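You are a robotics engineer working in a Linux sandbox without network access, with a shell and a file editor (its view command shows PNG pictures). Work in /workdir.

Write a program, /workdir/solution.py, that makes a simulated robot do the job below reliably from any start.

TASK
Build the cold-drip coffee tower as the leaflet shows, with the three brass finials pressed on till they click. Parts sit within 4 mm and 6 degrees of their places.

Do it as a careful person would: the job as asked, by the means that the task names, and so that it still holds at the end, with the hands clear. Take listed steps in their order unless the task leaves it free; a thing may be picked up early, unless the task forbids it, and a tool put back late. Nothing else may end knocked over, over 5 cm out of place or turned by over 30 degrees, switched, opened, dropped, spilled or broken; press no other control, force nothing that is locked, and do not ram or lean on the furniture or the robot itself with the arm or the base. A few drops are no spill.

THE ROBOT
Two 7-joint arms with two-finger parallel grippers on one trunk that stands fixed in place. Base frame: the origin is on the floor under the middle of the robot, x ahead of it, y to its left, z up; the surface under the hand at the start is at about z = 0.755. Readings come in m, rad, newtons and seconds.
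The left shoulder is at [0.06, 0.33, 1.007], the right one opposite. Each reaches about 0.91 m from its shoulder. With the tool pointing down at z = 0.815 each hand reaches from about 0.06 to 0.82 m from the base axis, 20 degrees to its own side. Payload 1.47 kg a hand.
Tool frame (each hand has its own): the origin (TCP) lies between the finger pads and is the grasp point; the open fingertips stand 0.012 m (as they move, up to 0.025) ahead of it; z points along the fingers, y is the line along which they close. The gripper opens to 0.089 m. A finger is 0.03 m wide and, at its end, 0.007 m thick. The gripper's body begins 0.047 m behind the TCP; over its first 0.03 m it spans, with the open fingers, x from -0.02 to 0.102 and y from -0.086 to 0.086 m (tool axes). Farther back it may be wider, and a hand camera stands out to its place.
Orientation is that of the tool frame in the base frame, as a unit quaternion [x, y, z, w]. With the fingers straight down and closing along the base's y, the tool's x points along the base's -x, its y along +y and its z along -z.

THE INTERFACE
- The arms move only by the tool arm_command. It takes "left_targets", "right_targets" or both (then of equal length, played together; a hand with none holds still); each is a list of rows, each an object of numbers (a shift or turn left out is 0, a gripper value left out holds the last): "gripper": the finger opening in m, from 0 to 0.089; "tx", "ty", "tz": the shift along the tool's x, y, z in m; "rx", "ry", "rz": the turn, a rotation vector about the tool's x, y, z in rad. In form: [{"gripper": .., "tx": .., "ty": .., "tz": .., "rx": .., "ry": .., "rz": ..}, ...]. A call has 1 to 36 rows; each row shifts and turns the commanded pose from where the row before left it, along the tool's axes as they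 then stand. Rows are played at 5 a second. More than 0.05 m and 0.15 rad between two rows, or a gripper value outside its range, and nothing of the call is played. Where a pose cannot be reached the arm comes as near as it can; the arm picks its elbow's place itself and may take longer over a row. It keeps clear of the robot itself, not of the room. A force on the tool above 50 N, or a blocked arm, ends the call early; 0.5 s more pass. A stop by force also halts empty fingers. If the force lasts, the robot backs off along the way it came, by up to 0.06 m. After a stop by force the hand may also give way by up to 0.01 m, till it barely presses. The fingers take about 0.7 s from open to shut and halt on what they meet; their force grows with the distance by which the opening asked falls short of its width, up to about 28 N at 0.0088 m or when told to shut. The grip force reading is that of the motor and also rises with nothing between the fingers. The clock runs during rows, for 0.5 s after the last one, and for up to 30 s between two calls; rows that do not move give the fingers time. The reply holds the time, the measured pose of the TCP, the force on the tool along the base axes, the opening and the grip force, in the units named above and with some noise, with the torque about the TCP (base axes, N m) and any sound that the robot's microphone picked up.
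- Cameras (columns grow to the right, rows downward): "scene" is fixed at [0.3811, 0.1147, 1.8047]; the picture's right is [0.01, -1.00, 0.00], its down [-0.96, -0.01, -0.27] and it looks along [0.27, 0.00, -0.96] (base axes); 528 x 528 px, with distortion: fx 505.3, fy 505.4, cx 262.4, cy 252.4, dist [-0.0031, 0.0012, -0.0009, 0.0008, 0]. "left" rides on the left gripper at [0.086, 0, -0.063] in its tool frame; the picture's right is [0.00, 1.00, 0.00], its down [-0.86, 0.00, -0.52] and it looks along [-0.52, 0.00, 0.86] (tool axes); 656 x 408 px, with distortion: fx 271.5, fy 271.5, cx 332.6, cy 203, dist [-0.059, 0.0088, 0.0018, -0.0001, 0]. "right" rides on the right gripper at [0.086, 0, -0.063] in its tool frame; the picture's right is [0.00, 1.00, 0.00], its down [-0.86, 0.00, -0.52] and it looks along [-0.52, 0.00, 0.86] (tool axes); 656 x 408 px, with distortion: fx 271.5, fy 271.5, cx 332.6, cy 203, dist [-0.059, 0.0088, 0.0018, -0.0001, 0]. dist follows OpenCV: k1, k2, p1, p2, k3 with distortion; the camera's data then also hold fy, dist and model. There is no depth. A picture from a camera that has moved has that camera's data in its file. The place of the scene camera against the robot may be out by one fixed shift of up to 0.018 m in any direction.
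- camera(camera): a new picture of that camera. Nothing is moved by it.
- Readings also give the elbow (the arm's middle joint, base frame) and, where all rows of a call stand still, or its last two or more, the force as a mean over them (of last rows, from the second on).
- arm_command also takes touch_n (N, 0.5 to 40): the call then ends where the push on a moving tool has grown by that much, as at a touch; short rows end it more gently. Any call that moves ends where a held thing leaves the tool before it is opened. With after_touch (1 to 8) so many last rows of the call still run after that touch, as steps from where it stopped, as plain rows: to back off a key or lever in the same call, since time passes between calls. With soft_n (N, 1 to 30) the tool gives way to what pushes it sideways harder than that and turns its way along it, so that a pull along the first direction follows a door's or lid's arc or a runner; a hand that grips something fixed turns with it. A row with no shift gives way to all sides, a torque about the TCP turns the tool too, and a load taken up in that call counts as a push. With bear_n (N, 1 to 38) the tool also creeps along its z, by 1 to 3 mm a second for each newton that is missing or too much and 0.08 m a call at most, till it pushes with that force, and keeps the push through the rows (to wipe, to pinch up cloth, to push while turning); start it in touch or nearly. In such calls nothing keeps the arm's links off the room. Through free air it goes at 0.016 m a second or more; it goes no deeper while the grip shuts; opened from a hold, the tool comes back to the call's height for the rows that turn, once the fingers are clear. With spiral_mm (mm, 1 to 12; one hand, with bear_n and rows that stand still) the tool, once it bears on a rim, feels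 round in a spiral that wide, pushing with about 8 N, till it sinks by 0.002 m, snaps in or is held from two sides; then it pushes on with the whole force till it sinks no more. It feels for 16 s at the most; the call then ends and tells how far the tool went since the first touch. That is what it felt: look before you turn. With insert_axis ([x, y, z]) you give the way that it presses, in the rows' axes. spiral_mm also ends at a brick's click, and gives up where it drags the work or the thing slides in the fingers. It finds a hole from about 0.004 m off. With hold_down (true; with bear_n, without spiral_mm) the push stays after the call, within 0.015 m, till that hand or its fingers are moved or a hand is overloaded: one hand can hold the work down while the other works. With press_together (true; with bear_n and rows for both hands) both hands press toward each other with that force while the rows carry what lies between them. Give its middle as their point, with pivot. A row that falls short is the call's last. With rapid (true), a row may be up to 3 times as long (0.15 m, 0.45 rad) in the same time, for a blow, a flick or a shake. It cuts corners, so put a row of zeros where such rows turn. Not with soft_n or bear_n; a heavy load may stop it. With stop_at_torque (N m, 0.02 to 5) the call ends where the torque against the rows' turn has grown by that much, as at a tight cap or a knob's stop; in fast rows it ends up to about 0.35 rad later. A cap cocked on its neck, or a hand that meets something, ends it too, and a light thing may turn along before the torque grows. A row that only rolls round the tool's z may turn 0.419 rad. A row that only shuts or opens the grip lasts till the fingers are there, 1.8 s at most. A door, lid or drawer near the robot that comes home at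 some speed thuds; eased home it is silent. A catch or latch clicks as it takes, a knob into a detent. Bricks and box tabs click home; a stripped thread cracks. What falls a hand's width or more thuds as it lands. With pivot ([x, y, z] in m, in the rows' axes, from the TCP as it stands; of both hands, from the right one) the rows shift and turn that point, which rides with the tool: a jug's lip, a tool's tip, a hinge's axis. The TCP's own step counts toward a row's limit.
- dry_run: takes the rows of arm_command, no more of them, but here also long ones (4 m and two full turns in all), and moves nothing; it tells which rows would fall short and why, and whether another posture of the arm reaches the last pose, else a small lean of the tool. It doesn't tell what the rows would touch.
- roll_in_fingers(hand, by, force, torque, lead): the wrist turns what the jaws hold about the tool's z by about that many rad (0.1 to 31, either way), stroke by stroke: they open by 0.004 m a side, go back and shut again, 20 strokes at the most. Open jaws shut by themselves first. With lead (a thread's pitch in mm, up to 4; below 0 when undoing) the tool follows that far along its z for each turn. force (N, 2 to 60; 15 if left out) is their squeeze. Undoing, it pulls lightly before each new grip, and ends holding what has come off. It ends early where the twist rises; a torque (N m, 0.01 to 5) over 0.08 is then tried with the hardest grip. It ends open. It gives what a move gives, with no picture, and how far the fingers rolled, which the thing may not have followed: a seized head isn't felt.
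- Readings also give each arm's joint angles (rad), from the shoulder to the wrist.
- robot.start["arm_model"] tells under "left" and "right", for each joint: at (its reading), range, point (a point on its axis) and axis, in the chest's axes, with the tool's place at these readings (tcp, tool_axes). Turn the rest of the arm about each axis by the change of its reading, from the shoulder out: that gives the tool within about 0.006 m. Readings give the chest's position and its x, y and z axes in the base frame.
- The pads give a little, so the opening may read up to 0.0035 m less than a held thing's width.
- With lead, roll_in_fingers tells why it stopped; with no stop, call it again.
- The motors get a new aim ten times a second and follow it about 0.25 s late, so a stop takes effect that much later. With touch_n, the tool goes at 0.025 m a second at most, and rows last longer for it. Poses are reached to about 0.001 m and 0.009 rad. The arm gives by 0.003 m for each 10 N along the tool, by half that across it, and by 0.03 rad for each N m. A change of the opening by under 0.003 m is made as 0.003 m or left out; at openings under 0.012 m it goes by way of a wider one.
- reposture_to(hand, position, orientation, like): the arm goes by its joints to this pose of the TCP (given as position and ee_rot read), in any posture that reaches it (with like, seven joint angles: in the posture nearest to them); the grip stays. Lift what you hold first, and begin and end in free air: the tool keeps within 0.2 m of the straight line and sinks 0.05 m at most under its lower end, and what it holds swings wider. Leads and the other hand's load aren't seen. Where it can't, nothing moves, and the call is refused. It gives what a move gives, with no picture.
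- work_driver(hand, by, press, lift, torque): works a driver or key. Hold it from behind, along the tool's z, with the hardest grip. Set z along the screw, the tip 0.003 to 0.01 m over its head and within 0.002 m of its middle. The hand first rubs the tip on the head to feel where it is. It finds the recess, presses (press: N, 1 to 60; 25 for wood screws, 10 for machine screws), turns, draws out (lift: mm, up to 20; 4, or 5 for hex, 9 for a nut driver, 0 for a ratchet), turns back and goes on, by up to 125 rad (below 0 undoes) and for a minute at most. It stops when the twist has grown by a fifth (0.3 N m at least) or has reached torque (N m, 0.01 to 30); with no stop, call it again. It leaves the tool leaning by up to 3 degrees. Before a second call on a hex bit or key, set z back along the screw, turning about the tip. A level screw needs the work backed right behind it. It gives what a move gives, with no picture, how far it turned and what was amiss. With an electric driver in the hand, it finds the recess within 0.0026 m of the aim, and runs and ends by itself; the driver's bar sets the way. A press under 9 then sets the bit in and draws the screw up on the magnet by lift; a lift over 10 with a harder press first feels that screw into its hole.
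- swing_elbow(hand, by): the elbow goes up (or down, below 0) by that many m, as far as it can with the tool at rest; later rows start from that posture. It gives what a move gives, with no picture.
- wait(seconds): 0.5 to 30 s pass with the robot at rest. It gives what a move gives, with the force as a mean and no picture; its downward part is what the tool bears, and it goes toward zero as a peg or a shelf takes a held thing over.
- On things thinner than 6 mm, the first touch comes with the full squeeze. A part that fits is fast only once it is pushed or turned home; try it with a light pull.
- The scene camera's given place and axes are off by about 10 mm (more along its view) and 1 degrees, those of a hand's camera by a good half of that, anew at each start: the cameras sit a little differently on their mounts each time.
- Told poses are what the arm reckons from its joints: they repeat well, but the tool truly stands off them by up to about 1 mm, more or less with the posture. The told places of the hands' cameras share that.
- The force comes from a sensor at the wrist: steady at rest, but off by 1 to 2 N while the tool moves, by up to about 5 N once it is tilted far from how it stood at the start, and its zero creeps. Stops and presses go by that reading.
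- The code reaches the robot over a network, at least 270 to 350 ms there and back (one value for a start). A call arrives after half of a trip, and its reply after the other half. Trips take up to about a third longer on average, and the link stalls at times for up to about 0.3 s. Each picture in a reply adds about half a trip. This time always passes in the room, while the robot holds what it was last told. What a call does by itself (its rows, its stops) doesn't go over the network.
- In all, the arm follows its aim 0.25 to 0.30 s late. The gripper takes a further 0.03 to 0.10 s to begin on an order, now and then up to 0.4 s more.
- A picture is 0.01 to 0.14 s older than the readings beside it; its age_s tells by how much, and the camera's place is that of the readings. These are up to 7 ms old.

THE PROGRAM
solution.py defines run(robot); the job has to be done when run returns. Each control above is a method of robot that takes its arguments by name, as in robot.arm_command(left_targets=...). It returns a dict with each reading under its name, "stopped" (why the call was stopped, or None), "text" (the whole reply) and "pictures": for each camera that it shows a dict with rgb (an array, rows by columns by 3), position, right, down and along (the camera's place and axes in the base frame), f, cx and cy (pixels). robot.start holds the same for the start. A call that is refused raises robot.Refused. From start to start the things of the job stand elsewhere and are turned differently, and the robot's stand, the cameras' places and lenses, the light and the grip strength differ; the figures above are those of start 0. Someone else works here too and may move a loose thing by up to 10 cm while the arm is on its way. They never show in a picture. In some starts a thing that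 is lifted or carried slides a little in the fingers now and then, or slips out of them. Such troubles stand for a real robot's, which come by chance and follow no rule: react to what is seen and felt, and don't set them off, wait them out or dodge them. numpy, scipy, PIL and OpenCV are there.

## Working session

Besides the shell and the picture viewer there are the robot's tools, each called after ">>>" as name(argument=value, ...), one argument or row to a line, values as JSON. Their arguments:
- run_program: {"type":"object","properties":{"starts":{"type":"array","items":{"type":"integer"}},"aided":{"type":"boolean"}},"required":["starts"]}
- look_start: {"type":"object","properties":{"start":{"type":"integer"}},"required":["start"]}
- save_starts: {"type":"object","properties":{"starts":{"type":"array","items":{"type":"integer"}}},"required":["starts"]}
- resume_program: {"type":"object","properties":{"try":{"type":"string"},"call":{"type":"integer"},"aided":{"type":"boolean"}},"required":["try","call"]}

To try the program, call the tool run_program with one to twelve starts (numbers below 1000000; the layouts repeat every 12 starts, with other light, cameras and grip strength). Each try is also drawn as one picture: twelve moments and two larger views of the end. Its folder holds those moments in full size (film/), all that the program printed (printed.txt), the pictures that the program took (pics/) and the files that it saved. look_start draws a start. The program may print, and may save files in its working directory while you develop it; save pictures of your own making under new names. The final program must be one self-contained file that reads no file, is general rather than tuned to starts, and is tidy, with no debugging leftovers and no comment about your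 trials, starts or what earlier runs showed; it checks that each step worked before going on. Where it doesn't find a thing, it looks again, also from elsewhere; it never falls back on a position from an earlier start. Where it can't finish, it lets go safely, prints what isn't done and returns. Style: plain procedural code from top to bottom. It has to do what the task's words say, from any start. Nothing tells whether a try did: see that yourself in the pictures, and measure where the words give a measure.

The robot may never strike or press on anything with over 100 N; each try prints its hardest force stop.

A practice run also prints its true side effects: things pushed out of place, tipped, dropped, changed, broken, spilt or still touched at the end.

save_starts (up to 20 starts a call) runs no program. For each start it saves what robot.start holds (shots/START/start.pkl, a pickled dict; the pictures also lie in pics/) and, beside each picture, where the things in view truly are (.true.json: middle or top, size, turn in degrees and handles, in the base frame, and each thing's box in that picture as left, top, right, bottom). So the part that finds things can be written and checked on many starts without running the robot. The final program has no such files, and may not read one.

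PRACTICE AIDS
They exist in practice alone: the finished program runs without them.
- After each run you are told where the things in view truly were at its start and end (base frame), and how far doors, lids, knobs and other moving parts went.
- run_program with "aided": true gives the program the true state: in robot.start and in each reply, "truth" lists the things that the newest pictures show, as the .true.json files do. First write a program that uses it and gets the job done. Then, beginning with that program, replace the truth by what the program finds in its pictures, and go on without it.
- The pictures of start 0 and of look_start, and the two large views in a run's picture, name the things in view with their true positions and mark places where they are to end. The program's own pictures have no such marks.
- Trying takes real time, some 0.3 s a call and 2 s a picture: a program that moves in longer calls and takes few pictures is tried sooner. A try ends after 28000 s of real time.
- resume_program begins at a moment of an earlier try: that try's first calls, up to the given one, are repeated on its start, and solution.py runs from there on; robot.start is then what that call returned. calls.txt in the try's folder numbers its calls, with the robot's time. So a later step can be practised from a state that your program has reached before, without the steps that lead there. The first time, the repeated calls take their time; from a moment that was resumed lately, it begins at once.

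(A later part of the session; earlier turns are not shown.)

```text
right [0.6038 0.0053 1.126 ] err [-0.5 -0.2 -0.7] [-0.002  0.002  0.001] F [-0.1, -0.1, -0.1] M [0.01, -0.03, -0.01] w 0.0652 0.0 q [0.44, 0.34, 0.14, 1.26, -0.06, 1.23, 0.03] {'stops so far': 1}
   truth (array([ 0., -1.,  0.]), 0)
== 17 lid right cost 0.21 tilt 24 headings -67 32 [ 0.525 -0.385  0.76 ] [0.606 0.007 1.076]
 597.8 above     right [ 0.525  -0.3836  0.873 ] err [ 0.8 -0.5  0.4] [ 0.004 -0.002  0.001] F [-0.2, -0.3, -0.1] M [0.03, -0.04, 0.01] w 0.0359 0.0 q [0.0, 0.04, 0.0, 2.34, -0.63, 0.68, 1.66] {'stops so far': 1}
 602.5 down      right [ 0.525  -0.3838  0.8023] err [ 0.8 -0.7 -0.3] [ 0.004 -0.002  0.001] F [-0.6, -0.2, 0.2] M [0.04, -0.08, 0.03] w 0.0359 0.0 q [0.01, 0.22, -0.03, 2.35, -0.8, 0.52, 1.83] {'stops so far': 1}
 604.7 shut      right [ 0.525  -0.3838  0.8024] err [ 0.8 -0.7 -0.2] [ 0.004 -0.002  0.001] F [-0.6, -0.2, 0.2] M [0.04, -0.1, 0.03] w 0.0156 23.5 q [0.01, 0.22, -0.03, 2.35, -0.8, 0.52, 1.84] {'stops so far': 1}
 606.5 lifted    right [ 0.5241 -0.3834  0.8273]  F [-0.3, -0.4, -0.4] M [0.05, -0.06, 0.02] w 0.0156 23.3 q [0.0, 0.15, -0.02, 2.36, -0.74, 0.58, 1.77] {'stops so far': 1}
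   truth (array([ 0.,  1., 25.]), 0)
 617.8 hover     right [0.6039 0.0061 1.1364] err [-0.3  0.2 -0.2] [-0.003 -0.003 -0.001] F [0.4, -0.3, 0.0] M [0.03, 0.05, 0.02] w 0.0156 23.3 q [0.32, 0.26, 0.28, 1.39, -0.1, 1.09, 0.05] {'stops so far': 1}
   truth (array([-1.,  0., 18.]), 0)
   in hand [-0.2  1.  -0. ] 0
 620.7 touch     right [0.6038 0.0064 1.1171] err [-0.4  0.5 -1.5] [-0.     0.002  0.   ] F [-0.2, -0.5, 3.6] M [0.01, 0.05, 0.0] w 0.0156 23.6 q [0.32, 0.24, 0.28, 1.47, -0.09, 1.02, 0.05] {'stops so far': 1}
   truth (array([-1.,  0., -1.]), 0)
 622.8 open      right [0.6035 0.0064 1.1161] err [-0.7  0.5 -2.5] [-0.001  0.004 -0.   ] F [-0.3, 0.0, 2.9] M [0.0, 0.01, -0.01] w 0.0243 0.0 q [0.31, 0.24, 0.28, 1.47, -0.09, 1.01, 0.05] {'stops so far': 1}
 624.6 up        right [0.6041 0.0067 1.1464] err [ 0.1  0.6 -1.9] [-0.     0.001  0.   ] F [0.2, 0.2, 0.3] M [-0.04, 0.02, -0.02] w 0.0249 0.1 q [0.32, 0.26, 0.28, 1.36, -0.09, 1.11, 0.05] {'stops so far': 1}
   truth (array([-1.,  0., -1.]), 0)
 626.7 park      left  [0.4499 0.45   1.0504]  F [-0.4, 0.0, 0.1] M [-0.02, -0.03, -0.01] w 0.0289 0.0 q [-0.1, -0.57, -0.23, 2.46, 0.01, 0.82, -0.32] {'stops so far': 1}
 631.8 park      right [ 0.4505 -0.4502  1.0491]  F [-0.1, -0.2, 0.2] M [0.02, -0.01, 0.0] w 0.0249 0.1 q [-0.05, -0.57, -0.27, 2.46, -0.02, 0.82, -0.3] {'stops so far': 1}

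start 15: the program ran to its end; ended at 599 s after 289 calls; force stops 0; side effects: none; picture: runs/007_start15/film.png
truly, at the start (base frame, m): tower base middle [0.611, -0.031, 0.775], turned -86.0 degrees; dark post middle [0.642, 0.373, 0.822], turned -96.0 degrees; pale post middle [0.685, 0.315, 0.818], turned -96.0 degrees; dark post middle [0.631, 0.268, 0.822], turned -96.0 degrees; pale post middle [0.675, 0.218, 0.818], turned -96.0 degrees; dark post middle [0.621, 0.179, 0.822], turned -96.0 degrees; pale post middle [0.665, 0.129, 0.818], turned -96.0 degrees; tower bracket middle [0.535, 0.33, 0.765], turned -96.0 degrees; tower bracket middle [0.546, 0.21, 0.765], turned -36.0 degrees; amber carafe middle [0.66, -0.25, 0.801], turned -90.0 degrees; coffee chamber middle [0.66, -0.34, 0.794], turned -90.0 degrees; ceramic filter middle [0.525, -0.255, 0.793], turned -90.0 degrees; drip nozzle middle [0.48, -0.302, 0.778], turned -70.0 degrees; water reservoir middle [0.66, -0.43, 0.803], turned -90.0 degrees; reservoir lid middle [0.525, -0.435, 0.773], turned -90.0 degrees; brass finial middle [0.582, -0.295, 0.773], turned -90.0 degrees
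truly, at the end (base frame, m): tower base middle [0.611, -0.03, 0.775], turned -86.0 degrees; dark post middle [0.583, -0.088, 0.841], turned -169.0 degrees; pale post middle [0.583, -0.088, 0.947], turned -93.0 degrees; dark post middle [0.575, 0.023, 0.841], turned -131.0 degrees; pale post middle [0.576, 0.023, 0.947], turned -116.0 degrees; pale post middle [0.675, -0.026, 0.947], turned -58.0 degrees; tower bracket middle [0.604, -0.045, 0.986], turned 154.0 degrees; tower bracket middle [0.602, -0.017, 0.884], turned 34.0 degrees; amber carafe middle [0.611, -0.031, 0.82], turned -30.0 degrees; coffee chamber middle [0.611, -0.03, 0.911], turned -18.0 degrees; ceramic filter middle [0.612, -0.031, 0.926], turned -62.0 degrees; drip nozzle middle [0.48, -0.302, 0.778], turned -70.0 degrees; water reservoir middle [0.66, -0.43, 0.803], turned -90.0 degrees; reservoir lid middle [0.525, -0.435, 0.773], turned -90.0 degrees; brass finial middle [0.675, -0.026, 1.004], turned -130.0 degrees; brass finial middle [0.576, 0.023, 1.005], turned -69.0 degrees
0.04, 1.0, 0.03] {}
 562.6 press     right [ 0.5799 -0.0899  1.0211] err [ 1.1  1.2 -0.1] [-0.002  0.022  0.001] F [-1.3, -0.1, 14.7] M [-0.02, -0.18, 0.0] w 0.0187 23.9 q [0.26, 0.15, 0.18, 1.78, -0.04, 0.98, 0.03] {}
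 564.2 press     right [ 0.5803 -0.0895  1.0209] err [ 1.5  1.6 -0.3] [-0.001  0.03   0.001] F [-1.9, -0.6, 19.8] M [-0.03, -0.16, 0.0] w 0.0187 23.1 q [0.26, 0.14, 0.18, 1.78, -0.04, 0.98, 0.03] {}
 565.9 press     right [ 0.5804 -0.0897  1.0166] err [ 1.6  1.4 -4.6] [-0.003  0.028  0.001] F [-1.7, -0.6, 18.6] M [-0.06, -0.16, -0.01] w 0.0183 23.2 q [0.26, 0.15, 0.18, 1.79, -0.04, 0.96, 0.03] {}
 567.6 press     right [ 0.5809 -0.0893  1.0166] err [ 2.1  1.8 -4.6] [-0.004  0.032  0.001] F [-3.0, -1.2, 23.4] M [-0.06, -0.09, 0.0] w 0.0183 23.2 q [0.26, 0.15, 0.18, 1.79, -0.04, 0.96, 0.03] {}
 569.2 press     right [ 0.5809 -0.0893  1.0165] err [ 2.1  1.8 -4.7] [-0.003  0.036  0.001] F [-3.3, -1.3, 27.8] M [-0.09, -0.1, -0.01] w 0.0183 22.6 q [0.26, 0.14, 0.18, 1.8, -0.04, 0.95, 0.03] {}
 570.9 press     right [ 0.5817 -0.0888  1.0164] err [ 2.9  2.3 -4.8] [-0.003  0.04   0.   ] F [-4.5, -2.0, 32.5] M [-0.12, -0.04, 0.0] w 0.0183 22.6 q [0.26, 0.14, 0.18, 1.8, -0.04, 0.95, 0.03] {}
 572.6 press     right [ 0.5819 -0.0887  1.0163] err [ 3.1  2.4 -4.9] [-0.005  0.046  0.   ] F [-5.0, -2.4, 37.0] M [-0.14, -0.03, 0.01] w 0.0183 23.1 q [0.26, 0.14, 0.18, 1.81, -0.04, 0.94, 0.03] {}
 574.2 press     right [ 0.5821 -0.0886  1.0162] err [ 3.3  2.5 -5. ] [-0.006  0.05   0.   ] F [-5.6, -2.7, 41.5] M [-0.17, -0.03, 0.0] w 0.0187 23.2 q [0.26, 0.14, 0.18, 1.81, -0.04, 0.93, 0.03] {}
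w: [0.1469, -0.2969, 1.2898]
right joints allow a turn about the tool's z of: [2.967, -3.142]
chest position: [-0.0009, 0.0, 1.007]
chest axes: [[1.0, 0.0, 0.001], [0.0, 1.0, 0.0], [-0.001, 0.0, 1.0]]
   truth (array([94.5, 64.4,  0. ]), 1)
 577.1 eased     right [ 0.5778 -0.0909  1.0221] err [-1.   0.2  0.9] [ 0.     0.004 -0.   ] F [-0.5, 0.4, -1.0] M [-0.02, -0.11, 0.0] w 0.0183 22.8 q [0.26, 0.15, 0.18, 1.76, -0.04, 1.02, 0.03] {}
 578.5 open      right [ 0.5778 -0.0909  1.022 ] err [-1.   0.2  0.8] [ 0.     0.004 -0.   ] F [-0.5, 0.3, -0.6] M [-0.03, -0.1, 0.01] w 0.0281 0.1 q [0.26, 0.15, 0.18, 1.76, -0.04, 1.02, 0.03] {}
 580.4 up        right [ 0.5779 -0.0912  1.0653] err [-0.6 -0.3 -0. ] [ 0.     0.004 -0.   ] F [-0.8, 0.2, -0.6] M [-0.02, -0.13, 0.0] w 0.0281 0.1 q [0.26, 0.14, 0.19, 1.65, -0.03, 1.14, 0.02] {}
   truth (array([92.5, 63.4,  0. ]), 0)
lying nozzle

start 16: the program ran to its end; ended at 628 s after 294 calls; force stops 0; side effects: none; picture: runs/007_start16/film.png
truly, at the start (base frame, m): tower base middle [0.625, 0.049, 0.775], turned -86.0 degrees; dark post middle [0.646, 0.464, 0.822], turned -93.0 degrees; pale post middle [0.692, 0.41, 0.818], turned -93.0 degrees; dark post middle [0.641, 0.36, 0.822], turned -93.0 degrees; pale post middle [0.688, 0.312, 0.818], turned -93.0 degrees; dark post middle [0.637, 0.27, 0.822], turned -93.0 degrees; pale post middle [0.683, 0.222, 0.818], turned -93.0 degrees; tower bracket middle [0.542, 0.415, 0.765], turned -93.0 degrees; tower bracket middle [0.56, 0.296, 0.765], turned -33.0 degrees; amber carafe middle [0.66, -0.15, 0.801], turned -90.0 degrees; coffee chamber middle [0.66, -0.24, 0.794], turned -90.0 degrees; ceramic filter middle [0.525, -0.155, 0.793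], turned -90.0 degrees; drip nozzle middle [0.752, -0.282, 0.775], turned -50.0 degrees; water reservoir middle [0.66, -0.33, 0.803], turned -90.0 degrees; reservoir lid middle [0.525, -0.335, 0.773], turned -90.0 degrees; brass finial middle [0.582, -0.195, 0.773], turned -90.0 degrees
truly, at the end (base frame, m): tower base middle [0.625, 0.049, 0.775], turned -86.0 degrees; dark post middle [0.597, -0.009, 0.841], turned 172.0 degrees; pale post middle [0.597, -0.009, 0.947], turned -132.0 degrees; dark post middle [0.588, 0.102, 0.841], turned -119.0 degrees; pale post middle [0.589, 0.103, 0.947], turned -115.0 degrees; dark post middle [0.689, 0.054, 0.841], turned -85.0 degrees; pale post middle [0.689, 0.054, 0.947], turned -146.0 degrees; tower bracket middle [0.618, 0.035, 0.986], turned 154.0 degrees; tower bracket middle [0.616, 0.063, 0.884], turned 34.0 degrees; amber carafe middle [0.625, 0.05, 0.82], turned -112.0 degrees; coffee chamber middle [0.625, 0.05, 0.911], turned -14.0 degrees; ceramic filter middle [0.624, 0.049, 0.926], turned -47.0 degrees; drip nozzle middle [0.625, 0.05, 0.989], turned -49.0 degrees; water reservoir middle [0.625, 0.05, 1.039], turned -6.0 degrees; reservoir lid middle [0.625, 0.051, 1.088], turned 5.0 degrees; brass finial middle [0.689, 0.054, 1.004], turned -133.0 degrees
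0.1 -1. ] [-0.001 -0.     0.001] F [-0.2, 0.5, 0.0] M [-0.07, -0.02, -0.03] w 0.0644 0.0 q [0.96, 0.41, -0.48, 1.43, 0.25, 0.93, -0.14] {}
 581.9 up        right [0.6224 0.0468 1.1262] err [-0.  -0.4 -0.5] [-0.001 -0.     0.001] F [0.0, 0.4, -0.2] M [-0.03, 0.0, -0.02] w 0.0644 0.1 q [0.92, 0.43, -0.47, 1.21, 0.24, 1.13, -0.12] {}
   truth (array([0., 1., 0.]), 0)
== 17 lid right cost 0.31 tilt 30 headings -61 34 [ 0.525 -0.335  0.76 ] [0.625 0.049 1.076]
 590.7 above     right [ 0.5232 -0.3325  0.8725] err [-0.4  0.  -0.4] [ 0.001 -0.001 -0.001] F [-0.5, 0.9, -0.2] M [-0.12, -0.07, 0.0] w 0.0356 0.1 q [0.7, 0.04, -0.55, 2.37, -0.77, 0.69, 1.81] {}
 595.4 down      right [ 0.5239 -0.3321  0.8034] err [0.3 0.4 0.5] [ 0.001 -0.001 -0.001] F [-0.4, 0.8, -0.2] M [-0.1, -0.04, -0.01] w 0.0356 0.1 q [0.77, 0.26, -0.65, 2.39, -0.79, 0.48, 1.9] {}
 597.5 shut      right [ 0.524  -0.3321  0.8034] err [0.4 0.4 0.5] [ 0.001 -0.001 -0.001] F [-0.5, 0.7, 0.0] M [-0.09, -0.05, 0.01] w 0.0155 26.3 q [0.77, 0.26, -0.65, 2.39, -0.79, 0.48, 1.9] {}
 599.4 lifted    right [ 0.5239 -0.3325  0.8276]  F [-0.4, 0.6, -0.6] M [-0.09, -0.05, 0.0] w 0.0155 26.8 q [0.77, 0.18, -0.65, 2.39, -0.78, 0.55, 1.87] {}
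   truth (array([ 1.,  0., 24.]), 0)
 610.2 hover     right [0.623  0.0478 1.1362] err [ 0.4  0.4 -0.7] [-0.     0.    -0.002] F [-0.1, 0.4, -0.4] M [-0.03, -0.01, -0.03] w 0.0155 27.3 q [0.9, 0.33, -0.39, 1.36, 0.18, 0.96, -0.1] {}
   truth (array([ 0.,  2., 17.]), 0)
   in hand [-0.9  2.   0.2] 0
 613.6 touch     right [0.6224 0.0476 1.118 ] err [-0.2  0.2 -0.9] [ 0.002  0.006 -0.002] F [0.3, 0.3, 0.9] M [-0.04, 0.02, 0.0] w 0.0155 26.4 q [0.91, 0.32, -0.39, 1.43, 0.17, 0.89, -0.1] {'stopped': 'stopped in row 8 ('}
   truth (array([ 0.,  2., -1.]), 0)
 615.6 open      right [0.6225 0.0476 1.118 ] err [-0.1  0.2 -0.9] [-0.001 -0.004 -0.004] F [-0.4, 0.6, 0.4] M [-0.09, -0.01, -0.05] w 0.0248 0.1 q [0.9, 0.33, -0.39, 1.42, 0.17, 0.9, -0.1] {}
 617.4 up        right [0.6226 0.0479 1.151 ] err [ 0.1  0.3 -0. ] [-0.001 -0.004 -0.004] F [-0.2, 0.5, -0.4] M [-0.04, -0.05, -0.04] w 0.0248 0.1 q [0.88, 0.34, -0.38, 1.3, 0.17, 1.0, -0.09] {}
   truth (array([ 0.,  2., -1.]), 0)
 619.7 park      left  [0.4505 0.4499 1.0505]  F [-0.1, 0.0, -0.3] M [-0.01, -0.03, 0.02] w 0.0287 0.1 q [-0.71, -0.58, 0.29, 2.44, 0.43, 0.89, -0.65] {}
 627.3 park      right [ 0.4498 -0.4497  1.0492]  F [-0.4, 0.6, 0.2] M [-0.07, -0.02, -0.03] w 0.0248 0.0 q [-0.34, -0.55, -0.02, 2.46, 0.18, 0.83, -0.46] {}

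start 22: the program ran to its end; ended at 534 s after 250 calls; force stops 0; side effects: none; picture: runs/007_start22/film.png
truly, at the start (base frame, m): tower base middle [0.667, 0.132, 0.775], turned -87.0 degrees; dark post middle [0.679, 0.571, 0.822], turned -88.0 degrees; pale post middle [0.731, 0.521, 0.818], turned -88.0 degrees; dark post middle [0.684, 0.466, 0.822], turned -88.0 degrees; pale post middle [0.735, 0.423, 0.818], turned -88.0 degrees; dark post middle [0.688, 0.376, 0.822], turned -88.0 degrees; pale post middle [0.738, 0.333, 0.818], turned -88.0 degrees; tower bracket middle [0.58, 0.513, 0.765], turned -88.0 degrees; tower bracket middle [0.609, 0.396, 0.765], turned -28.0 degrees; amber carafe middle [0.719, -0.063, 0.801], turned -91.0 degrees; coffee chamber middle [0.717, -0.153, 0.794], turned -91.0 degrees; ceramic filter middle [0.584, -0.066, 0.793], turned -91.0 degrees; drip nozzle middle [0.499, -0.127, 0.775], turned -155.0 degrees; water reservoir middle [0.716, -0.243, 0.803], turned -91.0 degrees; reservoir lid middle [0.58, -0.246, 0.773], turned -91.0 degrees; brass finial middle [0.64, -0.107, 0.773], turned -91.0 degrees
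truly, at the end (base frame, m): tower base middle [0.667, 0.132, 0.775], turned -87.0 degrees; dark post middle [0.638, 0.075, 0.841], turned -112.0 degrees; pale post middle [0.638, 0.075, 0.947], turned -116.0 degrees; dark post middle [0.633, 0.187, 0.841], turned -134.0 degrees; pale post middle [0.632, 0.187, 0.947], turned -109.0 degrees; dark post middle [0.731, 0.135, 0.841], turned -77.0 degrees; pale post middle [0.731, 0.135, 0.947], turned -139.0 degrees; tower bracket middle [0.684, 0.133, 0.986], turned -88.0 degrees; tower bracket middle [0.66, 0.118, 0.884], turned 153.0 degrees; amber carafe middle [0.667, 0.133, 0.82], turned -36.0 degrees; coffee chamber middle [0.667, 0.133, 0.911], turned -19.0 degrees; ceramic filter middle [0.667, 0.132, 0.926], turned -51.0 degrees; drip nozzle middle [0.499, -0.127, 0.775], turned -155.0 degrees; water reservoir middle [0.716, -0.243, 0.803], turned -91.0 degrees; reservoir lid middle [0.58, -0.246, 0.773], turned -91.0 degrees; brass finial middle [0.731, 0.135, 1.004], turned -30.0 degrees
[-0.02, -0.03, 0.01] w 0.0189 24.3 q [-0.38, 0.69, 0.83, 1.83, -1.14, 0.98, 1.89] {}
   truth (array([ 93.2, 342. , 231. ]), 0)
 497.2 hover     right [0.635  0.0726 1.0477] err [-0.   0.2 -1. ] [0.003 0.    0.003] F [-0.4, -0.3, -1.2] M [0.08, -0.09, 0.01] w 0.0189 24.7 q [-0.13, 0.82, 1.25, 1.27, -0.94, 1.17, 0.44] {}
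   truth (array([93.5, 60.9,  0. ]), 0)
   in hand [ 93.8  61.  -25. ] 0
 500.9 touch     right [0.6354 0.0728 1.0237] err [0.4 0.4 1. ] [0.003 0.    0.003] F [0.0, -0.3, 0.1] M [0.04, -0.02, 0.02] w 0.0189 24.7 q [-0.14, 0.83, 1.23, 1.32, -0.95, 1.11, 0.46] {'stopped': 'stopped in row 11 '}
   truth (array([93.5, 60.9,  0. ]), 0)
 503.0 press     right [0.6354 0.0733 1.0236] err [0.4 0.9 0.9] [0.001 0.004 0.002] F [-0.2, -0.8, 4.7] M [0.02, -0.02, 0.02] w 0.0189 24.2 q [-0.14, 0.83, 1.23, 1.33, -0.95, 1.11, 0.46] {}
 504.7 press     right [0.6351 0.0734 1.0238] err [0.1 1.  1.1] [0.001 0.006 0.002] F [-0.2, -1.2, 9.0] M [0.04, -0.03, 0.02] w 0.0189 25.0 q [-0.14, 0.83, 1.23, 1.33, -0.95, 1.1, 0.46] {}
 506.4 press     right [0.6352 0.0735 1.0237] err [0.2 1.1 1. ] [-0.     0.01   0.001] F [-0.5, -1.6, 12.3] M [0.03, -0.04, 0.02] w 0.0189 24.2 q [-0.15, 0.83, 1.23, 1.34, -0.96, 1.1, 0.46] {}
 508.0 press     right [0.6354 0.0749 1.0236] err [0.4 2.5 0.9] [0.    0.017 0.001] F [-0.6, -1.9, 16.9] M [0.01, -0.06, 0.01] w 0.0189 24.6 q [-0.15, 0.83, 1.23, 1.34, -0.96, 1.09, 0.46] {}
 509.7 press     right [0.6356 0.0747 1.0225] err [ 0.6  2.3 -0.2] [-0.001  0.019  0.001] F [-0.6, -2.1, 20.2] M [-0.02, -0.04, 0.01] w 0.0189 24.7 q [-0.15, 0.83, 1.22, 1.35, -0.96, 1.08, 0.47] {'heard': 'snap'}
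93]
right joints allow a turn about the tool's z of: [2.793, -3.491]
chest position: [-0.0004, -0.0001, 1.007]
chest axes: [[1.0, 0.0, 0.0005], [0.0, 1.0, 0.0001], [-0.0005, -0.0001, 1.0]]
heard: snap
   truth (array([93.5, 61.9,  0. ]), 0)
 511.9 eased     right [0.6361 0.0732 1.0229] err [1.1 0.8 0.2] [-0.001 -0.003  0.002] F [-0.1, 0.0, -1.3] M [0.12, -0.05, 0.03] w 0.0189 25.3 q [-0.13, 0.83, 1.22, 1.32, -0.94, 1.11, 0.45] {}
 513.4 open      right [0.6361 0.0732 1.0232] err [1.1 0.8 0.5] [-0.001 -0.003  0.002] F [-0.4, -0.4, -0.3] M [0.08, -0.06, 0.03] w 0.0279 0.1 q [-0.13, 0.83, 1.22, 1.32, -0.94, 1.11, 0.45] {}
 515.3 up        right [0.6359 0.073  1.0662] err [0.6 0.3 0.5] [ 0.002 -0.002  0.   ] F [-0.2, -0.2, -1.0] M [0.07, -0.09, 0.02] w 0.0279 0.0 q [-0.09, 0.8, 1.22, 1.2, -0.89, 1.2, 0.4] {}
   truth (array([93.5, 60.9,  0. ]), 0)
lying nozzle

start 25: the program ran to its end; ended at 86 s after 44 calls; force stops 0; side effects: none; picture: runs/007_start25/film.png
truly, at the start (base frame, m): tower base middle [0.677, -0.034, 0.775], turned -97.0 degrees; dark post middle [0.679, 0.369, 0.822], turned -87.0 degrees; pale post middle [0.731, 0.319, 0.818], turned -87.0 degrees; dark post middle [0.685, 0.264, 0.822], turned -87.0 degrees; pale post middle [0.736, 0.222, 0.818], turned -87.0 degrees; dark post middle [0.69, 0.174, 0.822], turned -87.0 degrees; pale post middle [0.742, 0.132, 0.818], turned -87.0 degrees; tower bracket middle [0.58, 0.309, 0.765], turned -87.0 degrees; tower bracket middle [0.611, 0.192, 0.765], turned -27.0 degrees; amber carafe middle [0.71, -0.25, 0.801], turned -90.0 degrees; coffee chamber middle [0.71, -0.34, 0.794], turned -90.0 degrees; ceramic filter middle [0.575, -0.255, 0.793], turned -90.0 degrees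; drip nozzle middle [0.657, -0.498, 0.775], turned -119.0 degrees; water reservoir middle [0.71, -0.43, 0.803], turned -90.0 degrees; reservoir lid middle [0.575, -0.435, 0.773], turned -90.0 degrees; brass finial middle [0.632, -0.295, 0.773], turned -90.0 degrees
truly, at the end (base frame, m): tower base middle [0.677, -0.034, 0.775], turned -97.0 degrees; dark post middle [0.679, 0.369, 0.822], turned -87.0 degrees; pale post middle [0.731, 0.319, 0.818], turned -87.0 degrees; dark post middle [0.685, 0.264, 0.822], turned -87.0 degrees; pale post middle [0.736, 0.222, 0.818], turned -87.0 degrees; dark post middle [0.69, 0.174, 0.822], turned -87.0 degrees; pale post middle [0.742, 0.132, 0.818], turned -87.0 degrees; tower bracket middle [0.58, 0.309, 0.765], turned -87.0 degrees; tower bracket middle [0.611, 0.192, 0.765], turned -27.0 degrees; amber carafe middle [0.724, -0.163, 0.787], turned 35.0 degrees; coffee chamber middle [0.71, -0.34, 0.794], turned -90.0 degrees; ceramic filter middle [0.575, -0.255, 0.793], turned -90.0 degrees; drip nozzle middle [0.657, -0.498, 0.775], turned -119.0 degrees; water reservoir middle [0.71, -0.43, 0.803], turned -90.0 degrees; reservoir lid middle [0.575, -0.435, 0.773], turned -90.0 degrees; brass finial middle [0.632, -0.295, 0.773], turned -90.0 degrees
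 F [0.0, 0.3, 0.2] M [-0.04, 0.01, 0.0] w 0.0888 0.0 q [-0.04, 0.21, 0.56, 1.99, -0.21, 0.63, 0.19] {}
  44.5 park      right [ 0.4501 -0.4499  1.0504] err [0.1 0.1 0.4] [-0.001 -0.001  0.004] F [0.0, 0.2, 0.2] M [-0.02, 0.02, 0.0] w 0.0888 0.2 q [-0.39, -0.55, 0.02, 2.46, 0.22, 0.84, -0.48] {}
== 1 carafe right cost 0.05 tilt 12 headings -33 26 [ 0.71 -0.25  0.76] [ 0.677 -0.034  0.779]
  48.9 above     right [ 0.7087 -0.2492  0.8799] err [-0.1 -0.  -0.1] [-0.    -0.    -0.003] F [0.0, -0.2, -0.1] M [0.02, -0.01, 0.01] w 0.076 0.0 q [-0.15, 0.63, 0.42, 1.5, -0.48, 0.94, 1.01] {}
  53.6 down      right [ 0.709  -0.2498  0.8098] err [ 0.2 -0.6 -0.2] [-0.    -0.    -0.003] F [0.0, 0.1, 0.2] M [-0.01, 0.01, 0.0] w 0.076 0.0 q [-0.13, 0.73, 0.36, 1.55, -0.53, 0.8, 1.06] {}
  55.9 shut      right [ 0.7091 -0.2496  0.8101] err [ 0.3 -0.4  0.1] [-0.    -0.    -0.003] F [-0.2, 0.6, 0.6] M [-0.02, -0.01, 0.01] w 0.056 26.0 q [-0.13, 0.73, 0.36, 1.55, -0.53, 0.8, 1.06] {}
  57.8 lifted    right [ 0.709  -0.2493  0.8346]  F [0.0, 0.2, -1.1] M [-0.03, -0.01, 0.0] w 0.056 26.1 q [-0.13, 0.69, 0.37, 1.54, -0.51, 0.85, 1.04] {}
   truth (array([ 0.,  0., 24.]), 0)
  60.5 hover     right [ 0.698  -0.1762  0.8599] err [  22.3 -141.6   13.9] [-0.147 -0.001  0.664] F [0.2, 0.3, 0.0] M [-0.04, 0.03, -0.01] w 0.046 0.0 q [-0.12, 0.67, 0.49, 1.54, -0.53, 0.87, 0.81] {'stopped': 'stopped in row 4 (right hand): the held thing left the tool; the commanded pose is now the measured one'}
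   truth (array([  48., -129.,  -35.]), 103)
LOST time: 60.5
left_position: [0.4506, 0.4502, 1.0502]
left_ee_rot: [0.977, 0.002, 0.215, 0.001]
left_contact_force: [-0.1, -0.9, -0.4]
left_moment: [0.12, -0.01, 0.09]
left_width: 0.0888
left_finger_force: 0.1
left_joint angles: [-0.396, -0.548, 0.026, 2.45, 0.223, 0.845, -0.483]
left_elbow: [-0.0391, 0.2869, 1.2839]
right_position: [0.698, -0.1762, 0.8599]
right_ee_rot: [0.988, -0.115, 0.104, 0.015]
right_contact_force: [0.2, 0.3, 0.0]
right_moment: [-0.04, 0.03, -0.01]
right_width: 0.046
right_finger_force: 0.0
right_joint angles: [-0.117, 0.67, 0.492, 1.541, -0.534, 0.869, 0.808]
right_elbow: [0.28, -0.3311, 1.208]
right joints allow a turn about the tool's z of: [2.967, -4.014]
chest position: [-0.0, -0.0001, 1.007]
chest axes: [[1.0, 0.0, 0.0], [0.0, 1.0, 0.0], [0.0, 0.0, 1.0]]
stopped in row 4 (right hand): the held thing left the tool; the commanded pose is now the measured one
   MOVED [ 0.724 -0.163  0.787] 102 0.08938679992034618
lying carafe
```

```bash
cd /workdir; for s in 3 6 7 8 9 10 11 14 15 16 22 25; do echo "--- $s"; awk '/^==/{cur=$2" "$3" "$4; n=0} /MOVED|SLID|^LOST|lying/{print cur": "substr($0,1,70)} /in hand/{gsub(/[\[\]]/," "); if(($3*$3+$4*$4+$5*$5>6 && $3*$3+$4*$4<900)||$6>2) print cur": "$0} /stopped/&&!/ touch /&&!/^stopped/{print cur": "substr($0,1,110) substr($0,index($0,"{"),170)} /heard/&&/ press /{match($0,/F \[[^]]*\]/); printf "%s snap %s; ", cur, substr($0,RSTART,RLENGTH)} /heard/&&!/ press /&&!/^heard/{print cur": "substr($0,1,30) substr($0,index($0,"{"),100)}' runs/007_start$s/printed.txt | head -14; echo; done
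```

```text
--- 3
10 pale post:    in hand   -0.8  -0.3 -21.5  1
10 pale post: SLID [-0.00050588  0.00042161 -0.022     ] 1
12 finial right:    MOVED [ 0.557 -0.248  0.773] 0 0.053235326616824605
12 finial right snap F [-2.2, -0.8, 14.1]; 13 finial right:  466.2 hover     right [ 0.5805 -0.3462  0.9896] err [   7.4 -368.   -56.4] [-0.013  0.002  0.103] F [-0.4, 0.{'stopped': 'stopped in row 6 (right hand): the held thing left the tool; the commanded pose is now the measured one', 'heard': 'thud'}
13 finial right:  466.2 hover     right [ 0.580{'stopped': 'stopped in row 6 (right hand): the held thing left the tool; the commanded pose is now 
13 finial right: LOST time: 466.2
13 finial right:  494.0 hover     right [ 0.5799 -0.3455  0.9478] err [   6.8 -367.3  -98.2] [-0.013  0.     0.107] F [-0.6, 0.{'stopped': 'stopped in row 5 (right hand): the held thing left the tool; the commanded pose is now the measured one'}
13 finial right: LOST time: 494.0
13 finial right:  511.5 down      right [ 0.5818 -0.3464  0.8026] err [ 1.5 -0.5 13.6] [-0.004 -0.    -0.001] F [-0.6, 0.2, 0.4{'stopped': 'stopped in row 14 '}
13 finial right: LOST time: 515.2
13 finial right: LOST time: 538.2
13 finial right: LOST time: 561.4

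--- 6
11 bracket left:  342.9 down      left  [0.5404 0.4155 0.7981] err [-0.8 -1.1  7.6] [-0.004  0.     0.004] F [-0.7, 0.2, 2.4] M{'stopped': 'stopped in row 15 '}
11 bracket left:    MOVED [0.618 0.372 0.765] 0 0.09871044848338238
12 finial right snap F [-0.8, -0.2, 14.0]; 13 finial left snap F [-1.8, -0.7, 20.7]; 
--- 7
12 finial right snap F [-1.4, -1.5, 18.5]; 13 finial right:  482.3 eased     right [0.5487{'heard': 'snap'}
14 finial right snap F [-1.7, -1.8, 22.5]; 
--- 8
12 finial right snap F [-1.7, -1.0, 23.6]; 13 finial left snap F [-2.5, 0.5, 29.6]; 
--- 9
5 bracket left:  164.9 lifted    left  [0.5752 0.3693 0.8158]  F [-0.6, -0.4, 0.4] M [0.06, -0.1, 0.02] w 0.0094 0.1 q [-0.33,{'stopped': 'stopped in row 5 (left hand): the held thing left the tool; the commanded pose is now the measured one'}
5 bracket left: LOST time: 164.9
12 finial right snap F [-2.1, 0.6, 21.0]; 13 finial left snap F [-0.6, 0.7, 14.2]; 14 finial right snap F [-0.9, -1.2, 21.3]; 
--- 10
11 bracket left:    in hand  -1.7  0.9 -2.3  0
11 bracket left: SLID [-0.00222773  0.00114954 -0.002     ] 0
12 finial left:  390.9 down      left  [ 0.6495 -0.1097  0.8519] err [10.2 -5.6 60.2] [0.04  0.032 0.012] F [0.2, 0.2, 0.4] M {'stopped': 'stopped in row 10 (left hand): the arm was blocked (forearm on something outside); the commanded pose is now the measured one', 'the left forearm leant on so
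12 finial left:  394.9 lifted    left  [ 0.6495 -0.1107  0.8538]  F [0.3, 0.1, 1.0] M [0.03, 0.04, -0.05] w 0.0099 0.1 q [-0.0{'stopped': 'stopped in row 6 (left hand): the arm was blocked (forearm on something outside); the commanded pose is now the measured one', 'the left forearm leant on som
12 finial left: LOST time: 394.9
12 finial left snap F [-0.8, 0.5, 17.8]; 13 finial left snap F [-0.5, 1.2, 20.3]; 14 finial right snap F [0.2, -1.6, 22.0]; 14 finial right: lying nozzle

--- 11
1 carafe right:    MOVED [ 0.591 -0.088  0.801] 0 0.07003570517957257
12 finial right:  430.4 press     right [0.6687 0.1064 1.0202] err [ 3.6  2.8 -2.8] [0.005 0.047 0.005] F [0.3, 0.2, 2.4] M [-0{'stopped': 'stopped in row 4 (right hand): the arm was blocked; the commanded pose is now the measured one', 'stops so far': 1}
13 finial left snap F [-1.2, 0.7, 17.7]; 
--- 14
4 dark post:    in hand   0.6  0.6 -6.9  1
4 dark post: SLID [ 0.00047747  0.00071587 -0.008     ] 1
12 finial right:  420.6 press     right [0.6731 0.0081 1.0208] err [ 4.7  3.7 -1.9] [0.005 0.049 0.001] F [-0.6, -0.4, 2.4] M [{'stopped': 'stopped in row 4 (right hand): the arm was blocked; the commanded pose is now the measured one', 'stops so far': 1}
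13 finial right snap F [-1.0, -1.4, 16.9]; 14 finial right:  520.9 eased     right [ 0.568{'heard': 'snap', 'stops so far': 1}

--- 15
7 filter right:    MOVED [ 0.615 -0.241  0.793] 0 0.09108238029388557
7 filter right: SLID [-0.002  0.001 -0.002] 2
10 pale post:  349.5 hover     left  [0.6821 0.3171 0.9932] err [102.2 404.5  -9.9] [-0.014 -0.003  0.041] F [0.1, -0.2, -0.{'stopped': 'stopped in row 5 (left hand): the held thing left the tool; the commanded pose is now the measured one'}
10 pale post: LOST time: 349.5
12 finial right snap F [-2.0, 0.2, 21.9]; 14 finial right: lying nozzle

--- 16
12 finial right snap F [-0.3, -0.9, 13.6]; 13 finial right snap F [-0.4, -0.9, 15.2]; 15 nozzle right:    in hand  -1.   0.8 -1.9  3
15 nozzle right: SLID [-0.002  0.    -0.002] 3

--- 22
12 finial left snap F [-1.2, 0.1, 14.8]; 13 finial left snap F [-1.1, 0.9, 16.9]; 14 finial right snap F [-0.6, -2.1, 20.2]; 14 finial right: lying nozzle

--- 25
1 carafe right:   60.5 hover     right [ 0.698  -0.1762  0.8599] err [  22.3 -141.6   13.9] [-0.147 -0.001  0.664] F [0.2, 0.3{'stopped': 'stopped in row 4 (right hand): the held thing left the tool; the commanded pose is now the measured one'}
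1 carafe right: LOST time: 60.5
1 carafe right:    MOVED [ 0.724 -0.163  0.787] 102 0.08938679992034618
1 carafe right: lying carafe
```

```bash
cd /workdir && ls && ls src dev runs v 2>/dev/null && cat src/a_geometry.py
```

```text
dev
pics
runs
shots
solution.py
src
start0
v
dev:
aided1.py
ba0.py
common.py
e1.py
e2.py
lib0.py
meas.py
mock.py
plan1.py
show.py
t1.py
t2.py
t3.py
t4.py
truthlib.py
view.py

runs:
002_start1
003_start2
004_start2
005_start2
006_start0
006_start1
006_start4
006_start5
007_start10
007_start11
007_start14
007_start15
007_start16
007_start22
007_start25
007_start3
007_start6
007_start7
007_start8
007_start9

src:
a_geometry.py
b_motion.py

v:
a.png
b.png
c.png
"""Builds the cold-drip coffee tower with two arms and their hand cameras."""
import math

import cv2
import numpy as np
from scipy.spatial import cKDTree
from scipy.spatial.transform import Rotation

MM = 0.001
DEG = math.pi / 180
UP = np.array([0.0, 0.0, 1.0])
HANDS = ("left", "right")
SHOULDER = {"left": np.array([0.06, 0.33, 1.007]), "right": np.array([0.06, -0.33, 1.007])}
TABLE = 0.755
TRAY_FLOOR = 0.760
PIN_CIRCLE = 65
THIRDS = (0, 120 * DEG, 240 * DEG)


# ---------------------------------------------------------------- poses

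def pose(place=(0, 0, 0), turn=(0, 0, 0)):
    """A 4 x 4 pose from a place and a rotation vector."""
    T = np.eye(4)
    T[:3, :3] = cv2.Rodrigues(np.array(turn, float))[0]
    T[:3, 3] = place
    return T


def inverse(T):
    return np.linalg.inv(T)


def apply(T, points):
    return np.asarray(points) @ T[:3, :3].T + T[:3, 3]


def shifted(T, by):
    moved = T.copy()
    moved[:3, 3] += by
    return moved


def turn_between(A, B):
    """The rotation vector, in the axes of A, that turns A into B."""
    return Rotation.from_matrix(A[:3, :3].T @ B[:3, :3]).as_rotvec()


def blend(A, B, share):
    T = A @ pose(turn=share * turn_between(A, B))
    T[:3, 3] = A[:3, 3] + share * (B[:3, 3] - A[:3, 3])
    return T


def tool_pose(stance):
    """A stance is x, y, z, heading and tilt: the fingers point down and lean to the heading, the camera's side."""
    return pose(stance[:3], stance[3] * UP) @ pose(turn=(math.pi, 0, 0)) @ pose(turn=(0, stance[4], 0))


def raised(stance, by):
    return stance + np.array([0, 0, by, 0, 0])


def unit(v):
    return v / np.maximum(np.linalg.norm(v, axis=-1, keepdims=True), 1e-12)


def level(angle):
    return np.array([math.cos(angle), math.sin(angle), 0.0])


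def azimuth(v):
    return math.atan2(v[1], v[0])


def wrap(angle):
    return (angle + math.pi) % (2 * math.pi) - math.pi


# ---------------------------------------------------------------- shapes, in mm from the middle of the foot

def lathe(*profile, at=(0, 0)):
    """A turned solid; its (radius, height) profile runs outwards at the foot and inwards at the top."""
    return np.array([*at, 0.0]) * MM, np.array(profile, float) * MM


def box(xs, ys, zs, frame=np.eye(4)):
    low, high = np.sort(np.array([xs, ys, zs], float).T, axis=0) * MM
    return frame @ pose((low + high) / 2), (high - low) / 2


def post(length):
    return [lathe((0, 0), (11, 0), (11, length), (4, length), (4, length + 20), (2.6, length + 24), (0, length + 24))]


PINS = [PIN_CIRCLE * level(a)[:2] for a in THIRDS]
SHAPES = {
    "base": {"lathes": [lathe((0, 0), (85, 0), (88, 6), (88, 21), (85, 24), (34, 24), (34, 29), (30, 29), (30, 24), (0, 24))]
             + [lathe((4, 24), (4, 36), (2.6, 40), (0, 40), at=pin) for pin in PINS]},
    "carafe": {"lathes": [lathe((0, 0), (28, 0), (28, 55), (22, 70), (23.5, 83), (21, 83))]},
    "dark post": {"lathes": post(100)},
    "pale post": {"lathes": post(92)},
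    "bracket": {"lathes": [lathe((18, 0), (29.5, 0), (29.5, 10), (18, 10), (18, 0))]
                + [lathe((4.7, 0), (12.5, 0), (12.5, 10), (4.7, 10), (4.7, 0), at=pin) for pin in PINS],
                "boxes": [box((27, 58), (-10, 10), (0, 10), pose(turn=a * UP)) for a in THIRDS]},
    "chamber": {"lathes": [lathe((0, 0), (16.7, 0), (16.7, 10), (26, 10), (26, 68), (23.5, 68))]},
    "filter": {"lathes": [lathe((0, 0), (22, 0), (22, 3), (2, 3), (2, 54), (6.3, 54), (6.3, 66), (0, 66))]},
    "finial": {"lathes": [lathe((0, 0), (9.5, 0), (9.5, 16.5), (8.8, 20.1), (6.7, 23.2), (3.6, 25.3), (0, 26))]},
    "nozzle": {"lathes": [lathe((0, 0), (2.7, 0), (2.7, 12), (16.7, 12), (16.7, 22), (20.5, 22), (20.5, 25), (13.2, 25),
                                (13.2, 41), (9, 41), (9, 27), (0, 27))]},
    "reservoir": {"lathes": [lathe((0, 0), (8, 0), (8, 14), (28, 14), (28, 86), (25.5, 86))]},
    "lid": {"lathes": [lathe((0, 0), (24, 0), (24, 6), (28.5, 6), (28.5, 12), (8, 12), (8, 27), (0, 27))]},
    "holder": {"lathes": [lathe((21, 0), (21, 28), (18, 28), (18, 0))]},
    "leaflet": {"boxes": [box((0, 3), (-210, 210), (0, 297), pose(turn=(0, 30 * DEG, 0)))]},
}


def fingertip(opening):
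    """How far the fingertips stand ahead of the tool's origin."""
    return 0.0245 - 2.7 * (opening - 0.021) ** 2


def hand_boxes(opening):
    """The hand as boxes in the tool frame, the fingers first."""
    gap, tip = opening / 2 / MM, fingertip(opening) / MM
    boxes = []
    for xs, ys, zs in (((-15.5, 15.5), (gap, gap + 6.5), (tip - 40, tip)),
                       ((-7, 7), (gap, gap + 13), (tip - 40, tip - 17)),
                       ((-19, 19), (gap, gap + 16), (tip - 62, tip - 38)),
                       ((-12, 12), (gap, gap + 29), (tip - 62, tip - 47)),
                       ((-12, 12), (gap, gap + 42), (-100, tip - 57))):
        boxes += [box(xs, side * np.array(ys), zs) for side in (-1, 1)]
    return boxes + [box((-33, 33), (-53, 53), (-100, -47)), box((-40, 40), (-55, 55), (-190, -100)),
                    box((-50, 50), (-50, 50), (-300, -190)), box((66, 112), (-20, 20), (-102, -56)),
                    box((30, 80), (-8, 8), (-130, -80))]


def surface_points(shape, spacing):
    """Points all over a shape."""
    points = []
    for centre, profile in shape.get("lathes", ()):
        for a, b in zip(profile, profile[1:]):
            for r, z in np.linspace(a, b, 2 + int(np.linalg.norm(b - a) / spacing)):
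                angles = np.linspace(0, 2 * math.pi, 4 + int(2 * math.pi * r / spacing), endpoint=False)
                points.append(centre + np.c_[r * np.cos(angles), r * np.sin(angles), np.full(len(angles), z)])
    for frame, half in shape.get("boxes", ()):
        axes = [np.linspace(-h, h, 2 + int(2 * h / spacing)) for h in half]
        points.append(apply(frame, np.stack(np.meshgrid(*axes), -1).reshape(-1, 3)))
    return np.vstack(points)


for name, outline in SHAPES.items():
    outline["points"] = surface_points(outline, 0.012 if name in ("leaflet", "base") else 0.005)
    outline["height"] = outline["points"][:, 2].max()
    outline["radius"] = np.linalg.norm(outline["points"][:, :2], axis=1).max()


def points_of(thing):
    return apply(thing["pose"], SHAPES[thing["kind"]]["points"])


def box_distance(boxes, points):
    """The least distance from any of the points to any of the boxes; below zero inside."""
    least = 1.0
    for frame, half in boxes if len(points) else ():
        beyond = np.abs((points - frame[:3, 3]) @ frame[:3, :3]) - half
        distance = np.linalg.norm(np.maximum(beyond, 0), axis=1) + np.minimum(beyond.max(axis=1), 0)
        least = min(least, distance.min())
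    return least


def arm_posture(hand, tool):
    """Stretch (1 is straight), wrist joints 5 to 7, wrist and elbow with the elbow up."""
    axis = tool[:3, 2]
    flange = tool[:3, 3] - 0.247 * axis - SHOULDER[hand]
    out = level(azimuth(flange))
    offset = unit(out + 0.3 * UP - (out + 0.3 * UP) @ axis * axis)
    for _ in range(8):
        wrist = flange - 0.076 * offset
        span, out = np.linalg.norm(wrist), level(azimuth(wrist))
        slope = math.asin(wrist[2] / span) - math.acos(np.clip((span ** 2 + 0.0347) / (0.7024 * span), -1, 1))
        forearm = out * math.cos(slope - 0.2225) + UP * math.sin(slope - 0.2225)
        bend = math.atan2(forearm @ offset, forearm @ axis)
        offset = unit(offset + 2 * (forearm - forearm @ axis * axis))
    elbow = wrist - 0.3512 * (out * math.cos(slope) + UP * math.sin(slope))
    hinge = np.cross(offset, axis)
    roll = math.acos(np.clip(hinge @ np.cross(UP, out), -1, 1))
    spin = math.atan2(offset @ tool[:3, 1], offset @ tool[:3, 0])
    return span / 0.6489, roll, bend, spin, wrist + SHOULDER[hand], elbow + SHOULDER[hand]
```

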